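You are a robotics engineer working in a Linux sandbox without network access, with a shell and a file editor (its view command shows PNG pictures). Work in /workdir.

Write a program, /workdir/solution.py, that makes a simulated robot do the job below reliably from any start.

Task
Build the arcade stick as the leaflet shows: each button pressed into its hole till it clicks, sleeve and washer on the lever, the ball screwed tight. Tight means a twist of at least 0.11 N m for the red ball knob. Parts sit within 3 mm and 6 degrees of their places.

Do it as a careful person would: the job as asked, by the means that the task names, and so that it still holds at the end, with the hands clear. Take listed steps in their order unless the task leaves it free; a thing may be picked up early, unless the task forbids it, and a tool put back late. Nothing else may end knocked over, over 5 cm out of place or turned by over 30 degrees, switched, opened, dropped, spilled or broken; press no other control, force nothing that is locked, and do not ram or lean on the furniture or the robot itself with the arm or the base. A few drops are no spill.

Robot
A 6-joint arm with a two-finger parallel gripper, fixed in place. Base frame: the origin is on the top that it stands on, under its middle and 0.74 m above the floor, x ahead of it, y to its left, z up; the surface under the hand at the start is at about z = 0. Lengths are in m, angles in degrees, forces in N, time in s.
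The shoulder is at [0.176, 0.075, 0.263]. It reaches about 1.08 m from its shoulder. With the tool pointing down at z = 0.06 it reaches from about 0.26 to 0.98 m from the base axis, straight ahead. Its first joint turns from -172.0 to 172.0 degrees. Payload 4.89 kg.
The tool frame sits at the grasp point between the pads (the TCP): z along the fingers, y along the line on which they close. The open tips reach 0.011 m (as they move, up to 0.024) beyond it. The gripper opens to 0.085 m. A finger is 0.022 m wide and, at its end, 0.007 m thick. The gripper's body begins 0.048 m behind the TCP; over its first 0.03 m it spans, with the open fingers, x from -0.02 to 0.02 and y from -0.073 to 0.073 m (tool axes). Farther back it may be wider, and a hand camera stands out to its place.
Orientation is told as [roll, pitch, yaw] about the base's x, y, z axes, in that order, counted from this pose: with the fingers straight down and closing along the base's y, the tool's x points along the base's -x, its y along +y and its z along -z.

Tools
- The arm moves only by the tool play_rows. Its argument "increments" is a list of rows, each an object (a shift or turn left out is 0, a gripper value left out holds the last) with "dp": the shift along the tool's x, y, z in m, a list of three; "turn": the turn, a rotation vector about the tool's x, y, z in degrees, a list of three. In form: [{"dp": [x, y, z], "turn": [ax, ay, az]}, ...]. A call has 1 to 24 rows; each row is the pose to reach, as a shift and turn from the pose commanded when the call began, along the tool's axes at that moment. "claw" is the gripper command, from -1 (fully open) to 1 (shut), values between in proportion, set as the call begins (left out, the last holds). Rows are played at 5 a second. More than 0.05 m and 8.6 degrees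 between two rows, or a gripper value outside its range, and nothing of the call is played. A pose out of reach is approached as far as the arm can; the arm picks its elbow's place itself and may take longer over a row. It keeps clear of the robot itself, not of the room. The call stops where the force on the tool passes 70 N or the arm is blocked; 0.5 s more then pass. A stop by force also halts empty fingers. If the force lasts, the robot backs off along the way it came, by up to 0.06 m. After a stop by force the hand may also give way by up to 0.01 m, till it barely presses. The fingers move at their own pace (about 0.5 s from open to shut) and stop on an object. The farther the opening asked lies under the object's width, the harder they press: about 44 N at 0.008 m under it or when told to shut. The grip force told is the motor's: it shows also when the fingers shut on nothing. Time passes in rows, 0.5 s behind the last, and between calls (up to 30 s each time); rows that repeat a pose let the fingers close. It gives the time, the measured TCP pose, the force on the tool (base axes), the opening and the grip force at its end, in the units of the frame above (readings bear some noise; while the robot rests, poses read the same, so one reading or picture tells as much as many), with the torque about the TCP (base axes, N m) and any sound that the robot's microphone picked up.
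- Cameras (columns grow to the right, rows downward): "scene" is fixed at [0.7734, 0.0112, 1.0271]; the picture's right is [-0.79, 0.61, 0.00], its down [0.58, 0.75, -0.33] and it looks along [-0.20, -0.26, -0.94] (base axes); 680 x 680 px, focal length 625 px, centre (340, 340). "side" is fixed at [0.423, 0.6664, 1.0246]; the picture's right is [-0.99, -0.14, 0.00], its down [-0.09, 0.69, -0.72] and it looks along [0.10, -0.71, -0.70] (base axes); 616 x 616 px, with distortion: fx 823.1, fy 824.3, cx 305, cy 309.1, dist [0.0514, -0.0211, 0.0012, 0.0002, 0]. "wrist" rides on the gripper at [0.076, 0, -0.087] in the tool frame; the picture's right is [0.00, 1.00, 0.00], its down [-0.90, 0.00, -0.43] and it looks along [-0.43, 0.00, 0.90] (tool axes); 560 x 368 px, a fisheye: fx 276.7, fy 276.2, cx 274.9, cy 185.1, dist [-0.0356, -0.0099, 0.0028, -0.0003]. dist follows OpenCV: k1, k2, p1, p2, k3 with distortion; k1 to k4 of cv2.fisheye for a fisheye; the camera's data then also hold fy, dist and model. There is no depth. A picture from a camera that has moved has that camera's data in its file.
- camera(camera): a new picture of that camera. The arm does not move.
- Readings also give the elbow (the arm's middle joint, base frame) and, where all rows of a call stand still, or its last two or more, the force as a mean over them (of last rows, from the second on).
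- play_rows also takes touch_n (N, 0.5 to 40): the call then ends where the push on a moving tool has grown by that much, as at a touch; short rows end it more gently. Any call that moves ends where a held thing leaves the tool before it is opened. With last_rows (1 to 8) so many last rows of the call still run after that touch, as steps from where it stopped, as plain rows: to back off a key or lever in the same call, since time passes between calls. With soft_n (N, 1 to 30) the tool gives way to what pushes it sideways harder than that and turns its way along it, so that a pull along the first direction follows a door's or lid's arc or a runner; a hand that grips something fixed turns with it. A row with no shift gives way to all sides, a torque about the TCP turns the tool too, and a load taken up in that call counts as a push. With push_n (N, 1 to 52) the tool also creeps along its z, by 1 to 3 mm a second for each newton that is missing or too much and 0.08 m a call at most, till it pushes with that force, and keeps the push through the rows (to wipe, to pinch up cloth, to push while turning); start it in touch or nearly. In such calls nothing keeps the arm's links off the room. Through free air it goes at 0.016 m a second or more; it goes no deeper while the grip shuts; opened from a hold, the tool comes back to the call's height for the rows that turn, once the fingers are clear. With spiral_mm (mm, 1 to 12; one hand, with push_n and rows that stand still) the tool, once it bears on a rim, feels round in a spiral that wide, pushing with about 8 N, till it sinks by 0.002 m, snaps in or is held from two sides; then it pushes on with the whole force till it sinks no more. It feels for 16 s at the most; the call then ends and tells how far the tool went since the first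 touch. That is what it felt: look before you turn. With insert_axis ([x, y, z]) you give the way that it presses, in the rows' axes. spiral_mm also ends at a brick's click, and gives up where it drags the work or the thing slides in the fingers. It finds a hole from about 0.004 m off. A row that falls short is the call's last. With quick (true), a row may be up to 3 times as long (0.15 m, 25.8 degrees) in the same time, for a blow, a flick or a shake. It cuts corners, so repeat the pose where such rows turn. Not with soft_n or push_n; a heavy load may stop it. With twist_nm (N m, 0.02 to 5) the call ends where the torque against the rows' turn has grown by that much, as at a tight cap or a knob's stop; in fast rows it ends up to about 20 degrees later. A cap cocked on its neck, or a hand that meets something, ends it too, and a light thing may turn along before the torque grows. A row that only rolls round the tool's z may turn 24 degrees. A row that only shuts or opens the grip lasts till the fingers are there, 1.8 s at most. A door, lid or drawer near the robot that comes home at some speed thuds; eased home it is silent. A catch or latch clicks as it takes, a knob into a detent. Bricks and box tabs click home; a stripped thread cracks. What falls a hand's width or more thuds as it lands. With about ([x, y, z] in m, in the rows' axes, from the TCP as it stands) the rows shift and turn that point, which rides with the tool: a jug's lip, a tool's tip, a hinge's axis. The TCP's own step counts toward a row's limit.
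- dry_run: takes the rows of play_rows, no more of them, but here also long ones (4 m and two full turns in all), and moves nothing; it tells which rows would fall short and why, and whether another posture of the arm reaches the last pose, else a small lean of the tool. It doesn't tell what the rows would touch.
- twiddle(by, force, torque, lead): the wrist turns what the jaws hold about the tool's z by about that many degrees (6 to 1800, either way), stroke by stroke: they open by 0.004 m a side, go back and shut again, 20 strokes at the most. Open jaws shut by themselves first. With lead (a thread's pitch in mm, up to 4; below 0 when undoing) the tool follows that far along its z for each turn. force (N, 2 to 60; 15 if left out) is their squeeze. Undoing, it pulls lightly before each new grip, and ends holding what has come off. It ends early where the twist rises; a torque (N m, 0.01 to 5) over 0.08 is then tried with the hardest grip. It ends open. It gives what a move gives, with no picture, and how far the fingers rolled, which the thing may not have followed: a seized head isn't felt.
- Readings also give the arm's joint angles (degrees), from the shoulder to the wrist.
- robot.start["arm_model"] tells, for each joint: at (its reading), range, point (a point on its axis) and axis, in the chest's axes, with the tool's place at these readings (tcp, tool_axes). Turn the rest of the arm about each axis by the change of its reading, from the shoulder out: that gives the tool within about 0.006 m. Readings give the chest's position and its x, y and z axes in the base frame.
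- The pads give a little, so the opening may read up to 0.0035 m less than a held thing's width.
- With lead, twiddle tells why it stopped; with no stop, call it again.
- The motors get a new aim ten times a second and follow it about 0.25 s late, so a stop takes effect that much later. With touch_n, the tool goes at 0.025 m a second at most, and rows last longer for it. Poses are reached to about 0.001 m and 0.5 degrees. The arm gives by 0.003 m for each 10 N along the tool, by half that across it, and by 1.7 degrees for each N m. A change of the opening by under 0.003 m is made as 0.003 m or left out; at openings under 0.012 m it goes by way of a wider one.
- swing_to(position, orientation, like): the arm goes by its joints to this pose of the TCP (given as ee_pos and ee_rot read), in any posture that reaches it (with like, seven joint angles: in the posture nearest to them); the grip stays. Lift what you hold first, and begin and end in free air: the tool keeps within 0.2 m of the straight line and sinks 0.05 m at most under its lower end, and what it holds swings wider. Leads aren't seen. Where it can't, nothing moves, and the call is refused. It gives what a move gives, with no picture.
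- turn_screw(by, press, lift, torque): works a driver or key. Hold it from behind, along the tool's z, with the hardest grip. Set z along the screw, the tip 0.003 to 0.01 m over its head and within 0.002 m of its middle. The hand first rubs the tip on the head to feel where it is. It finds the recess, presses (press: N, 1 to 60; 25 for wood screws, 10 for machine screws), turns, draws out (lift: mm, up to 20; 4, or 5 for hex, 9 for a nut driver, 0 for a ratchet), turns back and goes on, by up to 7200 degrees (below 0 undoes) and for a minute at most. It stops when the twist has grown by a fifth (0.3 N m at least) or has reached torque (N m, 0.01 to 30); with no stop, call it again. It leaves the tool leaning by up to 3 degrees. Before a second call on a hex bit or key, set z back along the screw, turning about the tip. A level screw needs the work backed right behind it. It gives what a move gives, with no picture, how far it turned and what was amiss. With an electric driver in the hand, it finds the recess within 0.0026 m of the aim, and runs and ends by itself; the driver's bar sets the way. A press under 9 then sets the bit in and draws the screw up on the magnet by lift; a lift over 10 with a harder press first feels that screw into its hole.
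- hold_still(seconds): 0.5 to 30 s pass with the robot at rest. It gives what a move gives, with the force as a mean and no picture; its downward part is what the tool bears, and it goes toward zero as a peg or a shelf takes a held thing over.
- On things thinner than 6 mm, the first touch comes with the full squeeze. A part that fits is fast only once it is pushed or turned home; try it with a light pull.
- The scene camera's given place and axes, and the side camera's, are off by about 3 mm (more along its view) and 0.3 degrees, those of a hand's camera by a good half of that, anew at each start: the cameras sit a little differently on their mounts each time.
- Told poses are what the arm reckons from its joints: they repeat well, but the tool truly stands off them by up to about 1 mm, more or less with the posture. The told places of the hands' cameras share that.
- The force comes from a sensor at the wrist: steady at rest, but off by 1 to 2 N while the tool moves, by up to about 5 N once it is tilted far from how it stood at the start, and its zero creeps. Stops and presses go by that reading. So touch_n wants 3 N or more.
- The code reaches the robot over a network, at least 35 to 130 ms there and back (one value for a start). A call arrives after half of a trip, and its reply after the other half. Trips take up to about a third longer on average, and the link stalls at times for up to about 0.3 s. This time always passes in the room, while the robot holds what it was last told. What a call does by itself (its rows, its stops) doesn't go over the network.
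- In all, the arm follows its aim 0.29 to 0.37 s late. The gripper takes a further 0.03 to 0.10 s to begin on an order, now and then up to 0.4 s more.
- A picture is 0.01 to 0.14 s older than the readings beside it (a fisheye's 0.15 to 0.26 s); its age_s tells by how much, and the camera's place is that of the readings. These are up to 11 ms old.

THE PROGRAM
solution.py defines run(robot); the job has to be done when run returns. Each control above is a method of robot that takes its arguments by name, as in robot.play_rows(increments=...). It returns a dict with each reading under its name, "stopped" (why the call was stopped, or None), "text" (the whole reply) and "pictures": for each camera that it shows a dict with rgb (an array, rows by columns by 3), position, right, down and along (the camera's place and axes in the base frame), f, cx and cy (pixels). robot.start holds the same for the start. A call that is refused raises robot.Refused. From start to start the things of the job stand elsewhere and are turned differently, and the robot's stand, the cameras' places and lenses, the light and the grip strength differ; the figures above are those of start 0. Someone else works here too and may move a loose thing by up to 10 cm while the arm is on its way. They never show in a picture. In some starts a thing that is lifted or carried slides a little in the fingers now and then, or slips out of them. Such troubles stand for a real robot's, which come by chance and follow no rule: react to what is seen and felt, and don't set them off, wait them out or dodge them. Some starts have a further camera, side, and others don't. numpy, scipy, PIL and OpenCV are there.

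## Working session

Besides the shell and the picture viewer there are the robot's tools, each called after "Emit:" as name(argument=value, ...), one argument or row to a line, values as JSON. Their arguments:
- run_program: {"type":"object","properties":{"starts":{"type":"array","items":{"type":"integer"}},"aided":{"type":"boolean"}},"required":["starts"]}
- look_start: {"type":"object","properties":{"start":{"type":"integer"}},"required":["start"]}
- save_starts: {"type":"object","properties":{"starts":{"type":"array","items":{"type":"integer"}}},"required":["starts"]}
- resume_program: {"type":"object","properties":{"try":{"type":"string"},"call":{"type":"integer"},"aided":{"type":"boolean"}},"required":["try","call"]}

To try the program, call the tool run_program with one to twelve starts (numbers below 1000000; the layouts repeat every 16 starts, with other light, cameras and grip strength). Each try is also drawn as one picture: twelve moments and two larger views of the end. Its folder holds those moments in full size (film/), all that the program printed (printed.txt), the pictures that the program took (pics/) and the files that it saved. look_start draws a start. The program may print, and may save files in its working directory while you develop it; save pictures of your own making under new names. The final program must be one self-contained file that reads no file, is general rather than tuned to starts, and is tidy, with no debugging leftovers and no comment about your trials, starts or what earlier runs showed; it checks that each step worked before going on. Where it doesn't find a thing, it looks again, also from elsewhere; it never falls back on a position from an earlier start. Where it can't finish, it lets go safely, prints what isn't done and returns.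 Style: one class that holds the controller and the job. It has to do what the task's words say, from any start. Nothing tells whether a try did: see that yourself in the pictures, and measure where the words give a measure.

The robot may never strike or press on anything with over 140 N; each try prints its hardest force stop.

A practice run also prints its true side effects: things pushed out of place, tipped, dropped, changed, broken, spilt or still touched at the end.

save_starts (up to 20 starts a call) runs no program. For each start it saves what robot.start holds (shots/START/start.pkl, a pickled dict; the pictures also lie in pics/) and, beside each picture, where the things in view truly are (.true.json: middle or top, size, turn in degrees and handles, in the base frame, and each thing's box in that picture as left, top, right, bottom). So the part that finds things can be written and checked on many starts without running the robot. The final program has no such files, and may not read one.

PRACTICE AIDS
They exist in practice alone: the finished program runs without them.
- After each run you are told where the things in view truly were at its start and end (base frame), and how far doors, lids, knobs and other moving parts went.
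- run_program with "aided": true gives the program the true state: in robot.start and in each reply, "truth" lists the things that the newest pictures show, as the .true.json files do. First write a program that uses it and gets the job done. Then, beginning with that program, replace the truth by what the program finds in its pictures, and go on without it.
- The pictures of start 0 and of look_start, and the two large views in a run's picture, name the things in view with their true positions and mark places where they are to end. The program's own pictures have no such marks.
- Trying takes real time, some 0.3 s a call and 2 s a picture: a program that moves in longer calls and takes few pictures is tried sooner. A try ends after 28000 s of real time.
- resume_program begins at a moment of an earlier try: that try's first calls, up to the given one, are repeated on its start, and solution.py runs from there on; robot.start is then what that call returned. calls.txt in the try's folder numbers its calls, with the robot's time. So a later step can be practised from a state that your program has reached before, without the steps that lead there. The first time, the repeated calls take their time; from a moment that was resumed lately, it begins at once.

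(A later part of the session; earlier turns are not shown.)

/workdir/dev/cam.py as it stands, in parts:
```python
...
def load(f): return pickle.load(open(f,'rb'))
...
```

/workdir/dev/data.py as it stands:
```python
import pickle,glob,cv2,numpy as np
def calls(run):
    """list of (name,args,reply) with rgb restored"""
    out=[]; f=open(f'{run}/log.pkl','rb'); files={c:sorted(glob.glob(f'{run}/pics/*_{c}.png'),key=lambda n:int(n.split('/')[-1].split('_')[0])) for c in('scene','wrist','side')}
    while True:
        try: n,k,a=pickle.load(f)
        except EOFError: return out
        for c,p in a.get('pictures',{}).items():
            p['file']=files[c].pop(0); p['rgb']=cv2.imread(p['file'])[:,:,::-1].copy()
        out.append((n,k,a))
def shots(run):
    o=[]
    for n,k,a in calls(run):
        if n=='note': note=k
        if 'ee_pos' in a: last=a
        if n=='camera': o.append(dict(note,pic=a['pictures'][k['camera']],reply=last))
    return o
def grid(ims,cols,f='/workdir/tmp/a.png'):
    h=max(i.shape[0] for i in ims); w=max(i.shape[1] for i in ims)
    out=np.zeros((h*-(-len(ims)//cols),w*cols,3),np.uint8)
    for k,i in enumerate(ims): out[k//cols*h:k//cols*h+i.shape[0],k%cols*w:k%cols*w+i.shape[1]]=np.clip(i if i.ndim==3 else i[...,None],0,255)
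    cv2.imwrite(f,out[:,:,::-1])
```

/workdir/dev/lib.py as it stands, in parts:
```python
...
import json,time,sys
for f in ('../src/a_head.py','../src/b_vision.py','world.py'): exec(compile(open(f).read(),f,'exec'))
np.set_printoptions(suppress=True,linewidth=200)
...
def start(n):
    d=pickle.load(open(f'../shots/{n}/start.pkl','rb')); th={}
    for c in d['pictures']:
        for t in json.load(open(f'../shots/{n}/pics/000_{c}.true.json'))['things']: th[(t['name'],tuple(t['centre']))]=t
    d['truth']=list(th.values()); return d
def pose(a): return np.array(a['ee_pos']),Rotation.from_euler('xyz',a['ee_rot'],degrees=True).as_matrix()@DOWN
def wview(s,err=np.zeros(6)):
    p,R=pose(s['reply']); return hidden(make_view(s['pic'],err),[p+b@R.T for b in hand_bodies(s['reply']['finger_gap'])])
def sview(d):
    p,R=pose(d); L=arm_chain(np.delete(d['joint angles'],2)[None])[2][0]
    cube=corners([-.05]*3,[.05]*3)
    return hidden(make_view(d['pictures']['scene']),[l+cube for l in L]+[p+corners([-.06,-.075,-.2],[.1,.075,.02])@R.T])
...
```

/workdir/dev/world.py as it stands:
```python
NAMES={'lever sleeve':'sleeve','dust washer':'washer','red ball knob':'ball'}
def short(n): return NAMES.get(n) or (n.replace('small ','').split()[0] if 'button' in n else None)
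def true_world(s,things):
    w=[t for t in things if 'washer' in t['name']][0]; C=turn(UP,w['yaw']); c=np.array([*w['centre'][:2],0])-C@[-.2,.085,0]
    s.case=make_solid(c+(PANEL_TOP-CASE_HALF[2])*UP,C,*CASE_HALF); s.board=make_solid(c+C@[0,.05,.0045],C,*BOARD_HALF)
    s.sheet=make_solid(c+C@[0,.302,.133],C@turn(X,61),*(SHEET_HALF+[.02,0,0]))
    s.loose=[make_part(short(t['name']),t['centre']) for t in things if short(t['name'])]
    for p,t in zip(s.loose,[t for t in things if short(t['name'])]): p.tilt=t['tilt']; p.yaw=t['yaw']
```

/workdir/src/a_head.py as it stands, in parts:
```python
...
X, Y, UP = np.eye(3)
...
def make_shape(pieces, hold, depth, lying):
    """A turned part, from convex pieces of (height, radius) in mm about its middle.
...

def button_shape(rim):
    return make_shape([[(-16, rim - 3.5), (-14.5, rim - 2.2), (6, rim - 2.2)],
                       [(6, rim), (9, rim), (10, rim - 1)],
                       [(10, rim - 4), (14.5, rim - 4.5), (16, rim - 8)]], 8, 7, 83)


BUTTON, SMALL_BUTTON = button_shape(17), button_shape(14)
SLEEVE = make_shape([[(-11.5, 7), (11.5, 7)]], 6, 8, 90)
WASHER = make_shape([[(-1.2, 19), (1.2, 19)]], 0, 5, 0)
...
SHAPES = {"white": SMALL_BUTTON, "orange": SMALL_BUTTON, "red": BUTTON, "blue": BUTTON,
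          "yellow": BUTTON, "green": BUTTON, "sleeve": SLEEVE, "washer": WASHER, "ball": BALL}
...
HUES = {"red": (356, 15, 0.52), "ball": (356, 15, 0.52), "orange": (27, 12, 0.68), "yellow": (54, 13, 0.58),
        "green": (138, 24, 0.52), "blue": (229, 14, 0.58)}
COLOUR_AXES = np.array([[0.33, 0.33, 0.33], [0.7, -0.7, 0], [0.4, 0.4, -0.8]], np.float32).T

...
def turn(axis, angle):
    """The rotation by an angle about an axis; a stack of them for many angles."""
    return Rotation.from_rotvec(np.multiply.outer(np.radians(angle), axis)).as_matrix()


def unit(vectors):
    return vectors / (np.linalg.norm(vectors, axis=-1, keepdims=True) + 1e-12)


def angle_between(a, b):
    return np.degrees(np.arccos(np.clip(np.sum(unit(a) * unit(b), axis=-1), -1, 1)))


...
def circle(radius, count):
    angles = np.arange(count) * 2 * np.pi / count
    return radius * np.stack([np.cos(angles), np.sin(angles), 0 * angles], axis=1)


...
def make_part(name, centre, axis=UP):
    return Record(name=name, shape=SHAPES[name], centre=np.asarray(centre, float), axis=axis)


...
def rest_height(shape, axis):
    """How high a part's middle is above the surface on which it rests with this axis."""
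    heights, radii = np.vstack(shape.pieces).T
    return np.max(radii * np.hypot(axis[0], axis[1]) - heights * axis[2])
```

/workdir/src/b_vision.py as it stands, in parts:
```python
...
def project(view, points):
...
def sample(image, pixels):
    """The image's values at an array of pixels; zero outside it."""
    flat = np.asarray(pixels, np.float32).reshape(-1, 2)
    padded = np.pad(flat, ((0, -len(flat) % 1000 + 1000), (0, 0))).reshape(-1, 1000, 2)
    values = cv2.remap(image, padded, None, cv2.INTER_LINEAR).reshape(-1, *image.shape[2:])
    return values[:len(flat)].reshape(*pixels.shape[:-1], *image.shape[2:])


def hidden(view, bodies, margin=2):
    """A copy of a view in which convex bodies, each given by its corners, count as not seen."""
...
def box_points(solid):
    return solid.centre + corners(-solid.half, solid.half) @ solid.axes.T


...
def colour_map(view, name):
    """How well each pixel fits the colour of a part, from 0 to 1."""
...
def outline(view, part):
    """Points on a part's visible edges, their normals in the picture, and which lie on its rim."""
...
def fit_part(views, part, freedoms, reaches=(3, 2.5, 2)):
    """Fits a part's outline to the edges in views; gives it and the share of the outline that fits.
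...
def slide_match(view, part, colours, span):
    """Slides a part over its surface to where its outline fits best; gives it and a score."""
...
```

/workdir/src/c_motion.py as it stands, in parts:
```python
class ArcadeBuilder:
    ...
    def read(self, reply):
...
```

View /workdir/tmp/a.png

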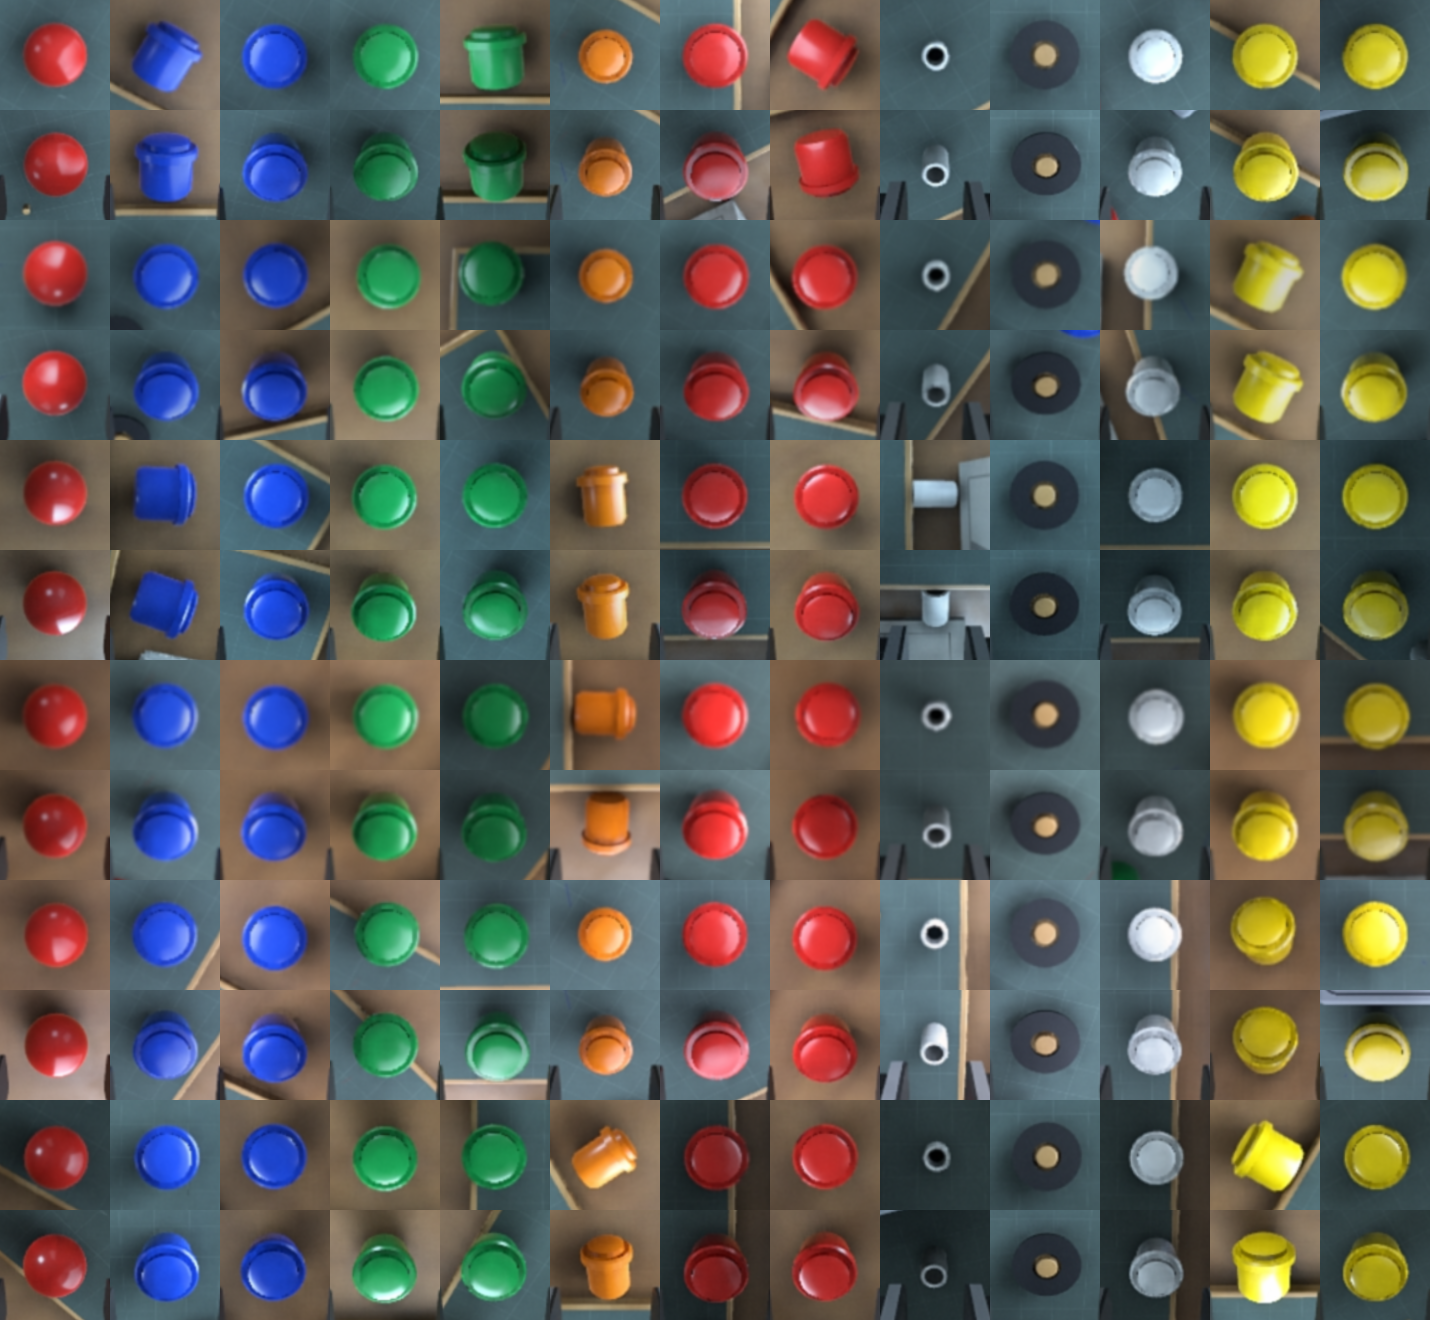

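```bash
cd /workdir/dev && cat >> lib.py <<'E'
errs=pickle.load(open('../tmp/errs.pkl','rb'))
def cropgrid(v,p,half,n):
    z=unit(p-v.origin); x=unit(np.cross(v.axes[:,1],z)); y=np.cross(z,x); a=np.linspace(-half,half,n)
    return p+a[None,:,None]*x+a[:,None,None]*y,x,y,z
def crop(v,p,half=.03,n=72,parts=(),img=None):
    g,x,y,z=cropgrid(v,p,half,n); im=sample(v.rgb if img is None else img,project(v,g)).copy()
    for q in parts:
        P=outline(v,q)[0]-v.origin; P=P/(P@z)[:,None]*np.linalg.norm(p-v.origin)
        for a,b in zip(P@x,P@y):
            i,j=int(round((b/half+1)/2*(n-1))),int(round((a/half+1)/2*(n-1)))
            if 0<=i<n and 0<=j<n: im[i,j]=(255,255,255) if q.name not in('white','sleeve') else (255,0,0)
    return im
E
cat > t6.py <<'E'
from lib import *
from collections import defaultdict
D=defaultdict(list)
def hsv(v,p,r):
    im=crop(v,p,r,9); h=cv2.cvtColor(np.minimum(im/255,1),cv2.COLOR_RGB2HSV).reshape(-1,3); h[:,0]=(h[:,0]+30)%360-30; return np.median(h,0)
def add(v,w,tag):
    v=hidden(v,[box_points(w.case)],6)
    for p in w.loose:
        if sample(v.clear,project(v,p.centre+circle(.02,6))).min()>.99: D[p.name,tag].append(hsv(v,p.centre,p.shape.radius*.55))
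    for q in ([-.25,-.05,0],[.25,-.05,0],[0,.15,0],[-.37,0,0],[.37,0,0],[0,-.2,0],[-.3,-.2,0],[.3,-.2,0]):
        P=w.case.centre*[1,1,0]+w.case.axes@q
        if sample(v.clear,project(v,P+circle(.02,6))).min()>.99 and min(np.linalg.norm(P-p.centre) for p in w.loose)>.05 and P[0]>.2: D['mat' if abs(q[0])<.3 and q[1]>-.1 else 'wood',tag].append(hsv(v,P,.005))
for n in range(1,32):
    d=start(n); w=Record(); true_world(w,d['truth']); add(sview(d),w,'scene')
    p,R=pose(d); add(wview(dict(pic=d['pictures']['wrist'],reply=d)),w,'wrist')
    if n in errs:
        for s in shots(f'../runs/010_start{n}')[:8]: add(wview(s,errs[n]),w,'wrist')
for k in sorted(D):
    a=np.percentile(D[k],[2,10,50,90,98],axis=0); print(k,len(D[k]),a[:,0].round(),a[:,1].round(2),a[:,2].round(2))
E
python3 t6.py
cat > t7.py <<'E'
from lib import *
ims=[]
for n in errs:
    S=shots(f'../runs/010_start{n}')
    for i,s in enumerate(S):
        if s['kind']=='top' and s['tilt']>20 and s['name']!='ball':
            V=[wview(x,errs[n]) for x in S[i:i+2]]; t=time.time(); sh=SHAPES[s['name']]
            col=colour_map(V[0],s['name']) if s['name'] in HUES else None
            p,q=max((slide_match(V[0],make_part(s['name'],s['centre'],A@turn(X,sh.lying)@UP),col,.01) for A in turn(UP,np.arange(0,360,12))),key=lambda x:x[1])
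            F=np.diag([.003]*3+[.1]*3)
            p,q2=fit_part(V,p,F); print(n,s['name'],'%.2f %.2f'%(q,q2),((p.centre-s['centre'])*1e3).round(1),s['tilt'],angle_between(p.axis,UP).round(1),'%.1f'%(time.time()-t))
            ims+=[crop(v,p.centre,.026,260,[p]) for v in V]
grid(ims,5)
E
python3 t7.py
```

```text
('ball', 'scene') 22 [-3. -2. -1.  0.  1.] [0.64 0.68 0.71 0.73 0.75] [0.51 0.52 0.6  0.79 0.88]
('ball', 'wrist') 25 [-2. -2. -0.  0.  0.] [0.66 0.7  0.73 0.74 0.75] [0.47 0.53 0.63 0.74 0.83]
('blue', 'scene') 53 [224. 226. 227. 228. 229.] [0.62 0.71 0.8  0.84 0.85] [0.37 0.59 0.75 0.92 0.96]
('blue', 'wrist') 52 [226. 226. 227. 228. 229.] [0.72 0.77 0.82 0.85 0.86] [0.49 0.56 0.78 0.92 0.99]
('green', 'scene') 55 [138. 144. 146. 149. 151.] [0.52 0.61 0.73 0.77 0.79] [0.33 0.39 0.51 0.59 0.73]
('green', 'wrist') 44 [143. 144. 147. 148. 152.] [0.58 0.65 0.76 0.8  0.82] [0.33 0.39 0.51 0.62 0.67]
('mat', 'scene') 54 [180. 186. 193. 198. 200.] [0.24 0.26 0.3  0.35 0.39] [0.25 0.29 0.39 0.48 0.57]
('mat', 'wrist') 51 [187. 190. 193. 197. 199.] [0.24 0.24 0.3  0.37 0.38] [0.18 0.29 0.4  0.53 0.58]
('orange', 'scene') 31 [23. 24. 25. 28. 32.] [0.4  0.55 0.71 0.8  0.81] [0.31 0.53 0.71 0.84 0.93]
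('orange', 'wrist') 15 [23. 24. 27. 30. 33.] [0.62 0.63 0.75 0.83 0.86] [0.45 0.5  0.68 0.92 0.99]
('red', 'scene') 55 [-6. -4. -1.  1.  1.] [0.41 0.57 0.7  0.75 0.77] [0.38 0.48 0.62 0.77 0.93]
('red', 'wrist') 53 [-4. -3. -0.  1.  1.] [0.58 0.64 0.73 0.77 0.79] [0.38 0.44 0.69 0.86 0.97]
('sleeve', 'scene') 27 [184. 196. 203. 212. 212.] [0.09 0.13 0.18 0.26 0.31] [0.16 0.23 0.45 0.6  0.63]
('sleeve', 'wrist') 32 [193. 197. 203. 209. 215.] [0.09 0.11 0.18 0.24 0.25] [0.16 0.28 0.43 0.7  0.82]
('washer', 'scene') 31 [ 44.  77. 204. 211. 217.] [0.2  0.2  0.24 0.27 0.29] [0.2  0.22 0.25 0.39 0.43]
('washer', 'wrist') 11 [ 66. 191. 208. 218. 220.] [0.16 0.19 0.24 0.28 0.31] [0.18 0.19 0.32 0.51 0.51]
('white', 'scene') 24 [187. 197. 203. 209. 212.] [0.09 0.11 0.18 0.24 0.3 ] [0.23 0.46 0.7  0.9  0.94]
('white', 'wrist') 31 [192. 198. 203. 210. 214.] [0.05 0.1  0.16 0.24 0.26] [0.45 0.5  0.68 0.96 1.  ]
('wood', 'scene') 118 [27. 28. 31. 34. 35.] [0.24 0.28 0.33 0.37 0.4 ] [0.34 0.36 0.44 0.53 0.62]
('wood', 'wrist') 90 [25. 27. 32. 37. 49.] [0.17 0.26 0.32 0.38 0.42] [0.3  0.36 0.46 0.58 0.69]
('yellow', 'scene') 44 [53. 54. 56. 59. 60.] [0.58 0.64 0.78 0.84 0.86] [0.5  0.55 0.76 0.88 0.99]
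('yellow', 'wrist') 47 [52. 52. 57. 60. 61.] [0.64 0.75 0.82 0.87 0.89] [0.41 0.52 0.7  0.89 0.96]
2 blue 1.10 0.76 [ 0.2 -0.8 -0.9] 83 84.7 0.1
2 green 1.06 0.67 [ 0.8  0.6 -3.2] 83 88.4 0.1
2 red 1.39 0.76 [-0.4 -0.1 -1. ] 83 81.9 0.1
4 yellow 1.03 0.77 [-1.2 -0.4 -0.7] 83 84.4 0.1
7 orange 1.05 0.75 [ 0.1  0.5 -1.6] 83 81.3 0.1
7 blue 1.45 0.76 [ 0.2 -0.1 -0.9] 84 81.7 0.1
7 sleeve 0.80 0.47 [ 0.5 -0.  -1.2] 90 87.7 0.1
8 orange 1.31 0.72 [ 1.  -0.7 -1.7] 83 81.2 0.1
15 yellow 1.43 0.82 [-0.5 -1.1 -1.8] 84 84.2 0.1
15 orange 1.25 0.78 [-0.3 -1.4 -0.6] 83 82.0 0.1
```

View /workdir/tmp/a.png

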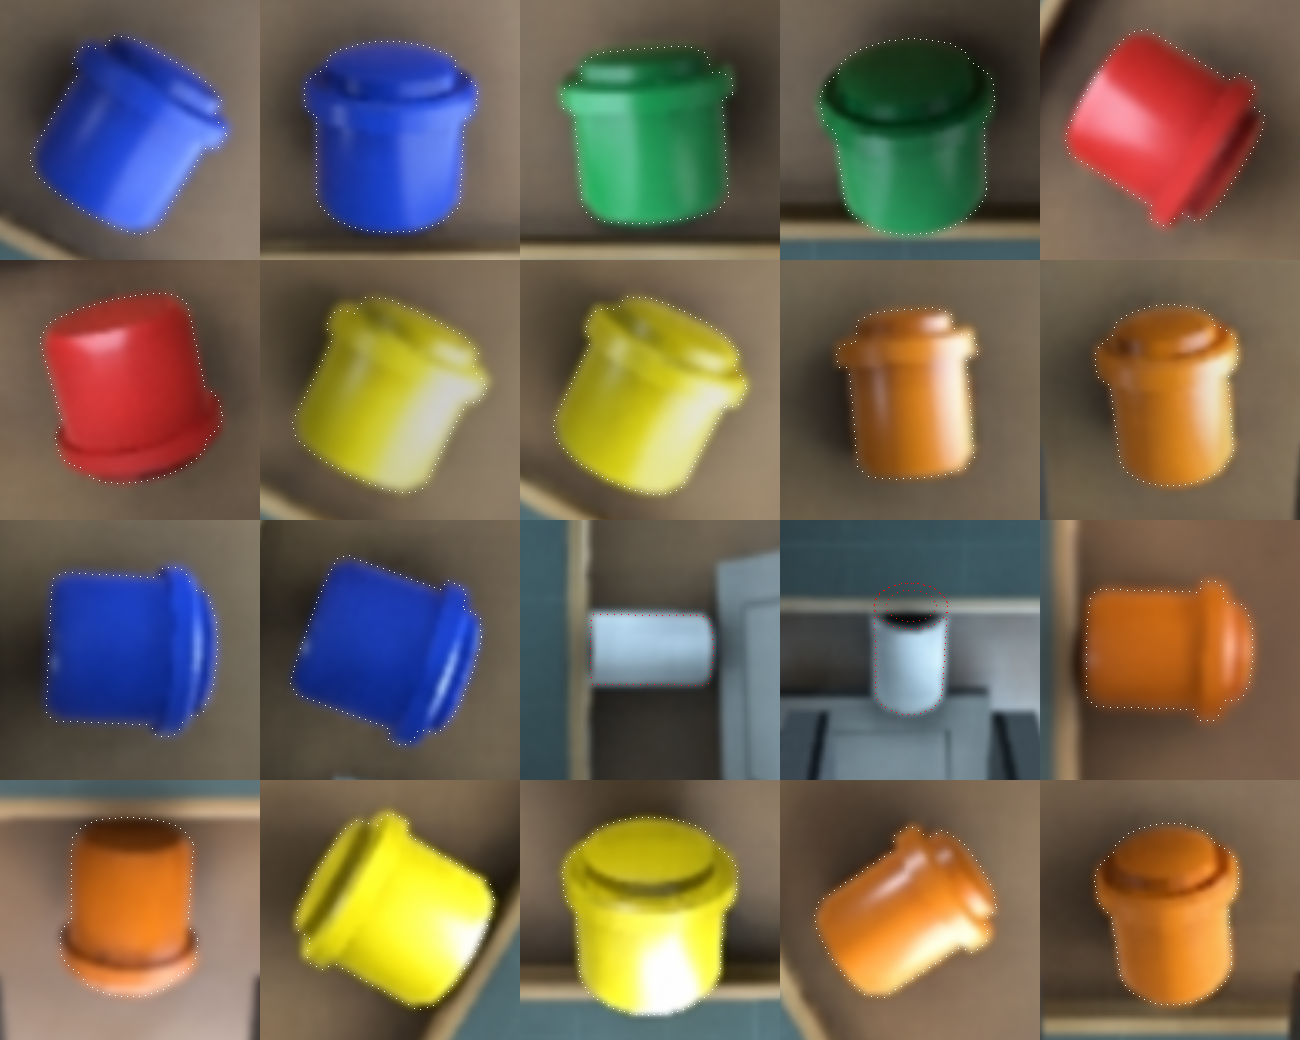

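```bash
cd /workdir/dev && cat > t8.py <<'E'
from lib import *
cases=[]
for n in errs:
    S=shots(f'../runs/010_start{n}'); k=0
    for i,s in enumerate(S):
        if s['kind']=='top' and SHAPES[s['name']].half==.016 and s['name']!='white':
            k+=1
            if s['tilt']<20 and k%4: continue
            V=[wview(x,errs[n]) for x in S[i:i+2]]; sh=SHAPES[s['name']]
            col=colour_map(V[0],s['name']); c=s['centre'].copy()
            if s['tilt']>20:
                c[2]=rest_height(sh,turn(X,83)@UP)
                p,q=max((slide_match(V[0],make_part(s['name'],c,A@turn(X,sh.lying)@UP),col,.01) for A in turn(UP,np.arange(0,360,12))),key=lambda x:x[1])
            else: p=make_part(s['name'],c)
            cases.append([V,p])
F=np.diag([.003,.003,.0003,.003,.003,.1])
def setshape(x):
    for names,rim in ((('red','blue','yellow','green'),17),(('white','orange'),14)):
        sh=make_shape([[(-16, rim - x[0]), (-14.5, rim - x[1]), (x[2], rim - x[1])],
                       [(x[2], rim-x[3]), (x[4], rim-x[3]), (x[4]+1, rim -x[3]- 1)],
                       [(x[4]+1, rim - x[5]), (x[6], rim - x[5]), (15.3, rim - x[7]),(16,rim-x[8])]], 8, 7, 83)
        for n in names: SHAPES[n]=sh
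def score(x,keep=False):
    setshape(x); t=0
    for c in cases:
        p,q=fit_part(c[0],make_part(c[1].name,c[1].centre,c[1].axis),F,(2.5,2) if keep else (2,)); t+=q
        if keep: c[1]=p
    return t/len(cases)
x=np.array([3.5,2.4,6,.2,9,4.3,13.5,6,10]); best=score(x,True); best=score(x); print(len(cases),best)
for st in (.6,.3,.15):
  for rep in range(2):
    for i in range(len(x)):
        for sg in (1,-1):
            while True:
                y=x.copy(); y[i]+=sg*st*(3 if i==8 else 1); q=score(y)
                if q>best: best,x=q,y
                else: break
  print(st,best,x,flush=True)
E
time python3 t8.py
```

```text
19 0.8051984346980998
0.6 0.8426956794300672 [ 4.1  2.4  6.   0.2  9.6  4.3 13.5  7.2 15.4]
0.3 0.84742204091874 [ 3.8  2.4  5.7  0.2  9.9  4.3 13.5  6.9 14.5]
0.15 0.8486374336116911 [ 3.95  2.4   5.85  0.2   9.9   4.3  13.5   6.9  14.95]
real	0m13.306s
user	0m13.069s
sys	0m0.439s
```

```bash
cd /workdir && python3 - <<'E'
a=open('src/a_head.py').read()
i=a.index('def button_shape'); j=a.index('SLEEVE = ')
a=a[:i]+'''def button_shape(rim):
    return make_shape([[(-16, rim - 3.7), (-14.5, rim - 2.2), (6, rim - 2.2)],
                       [(6, rim), (10, rim), (11, rim - 1)],
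                       [(11, rim - 4.1), (13.5, rim - 4.1), (15.3, rim - 6.7), (16, 2)]], 8, 7, 83)


BUTTON, SMALL_BUTTON = button_shape(16.8), button_shape(13.8)
'''+a[j:]
i=a.index('HUES = '); j=a.index('COLOUR_AXES')
a=a[:i]+'''HUES = {"red": (357, 14, 0.42), "ball": (357, 14, 0.42), "orange": (27, 11, 0.56),
        "yellow": (57, 12, 0.5), "green": (145, 17, 0.42), "blue": (228, 11, 0.52)}
'''+a[j:]
open('src/a_head.py','w').write(a)
E
cd dev && cat > t9.py <<'E'
from lib import *
ims=[]
for n in errs:
    S=[s for s in shots(f'../runs/010_start{n}') if s.get('name')=='ball']
    V=[wview(s,errs[n]) for s in S]
    SHAPES['ball']=make_shape([[(17.5*np.cos(a),17.5*np.sin(a)) for a in np.radians(np.linspace(0,180,17))]],0,11,90)
    p,q=fit_part(V,make_part('ball',S[0]['centre']),np.diag([.003]*3+[0]*3)[:3]); print(n,(p.centre*1e3).round(1),S[0]['centre'],q)
    ims+=[crop(v,p.centre,.024,200,[p]) for v in V]
grid(ims,5)
E
python3 t9.py
```

```text
2 [ 364.2 -319.3   25. ] [ 0.364 -0.319  0.025] 0.8444030480112193
4 [ 270.  -323.    24.7] [ 0.271 -0.323  0.025] 0.8037443708448051
7 [ 176.1 -330.2   15.6] [ 0.176 -0.331  0.016] 0.8121430809238924
8 [ 189.7 -328.5   17.4] [ 0.19  -0.328  0.017] 0.7270245165455326
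9 [ 331.4 -876.4   16.1] [ 0.331 -0.877  0.016] 0.7392885022142613
15 [ 305.3 -235.5   24.6] [ 0.306 -0.235  0.025] 0.7910552020563814
```

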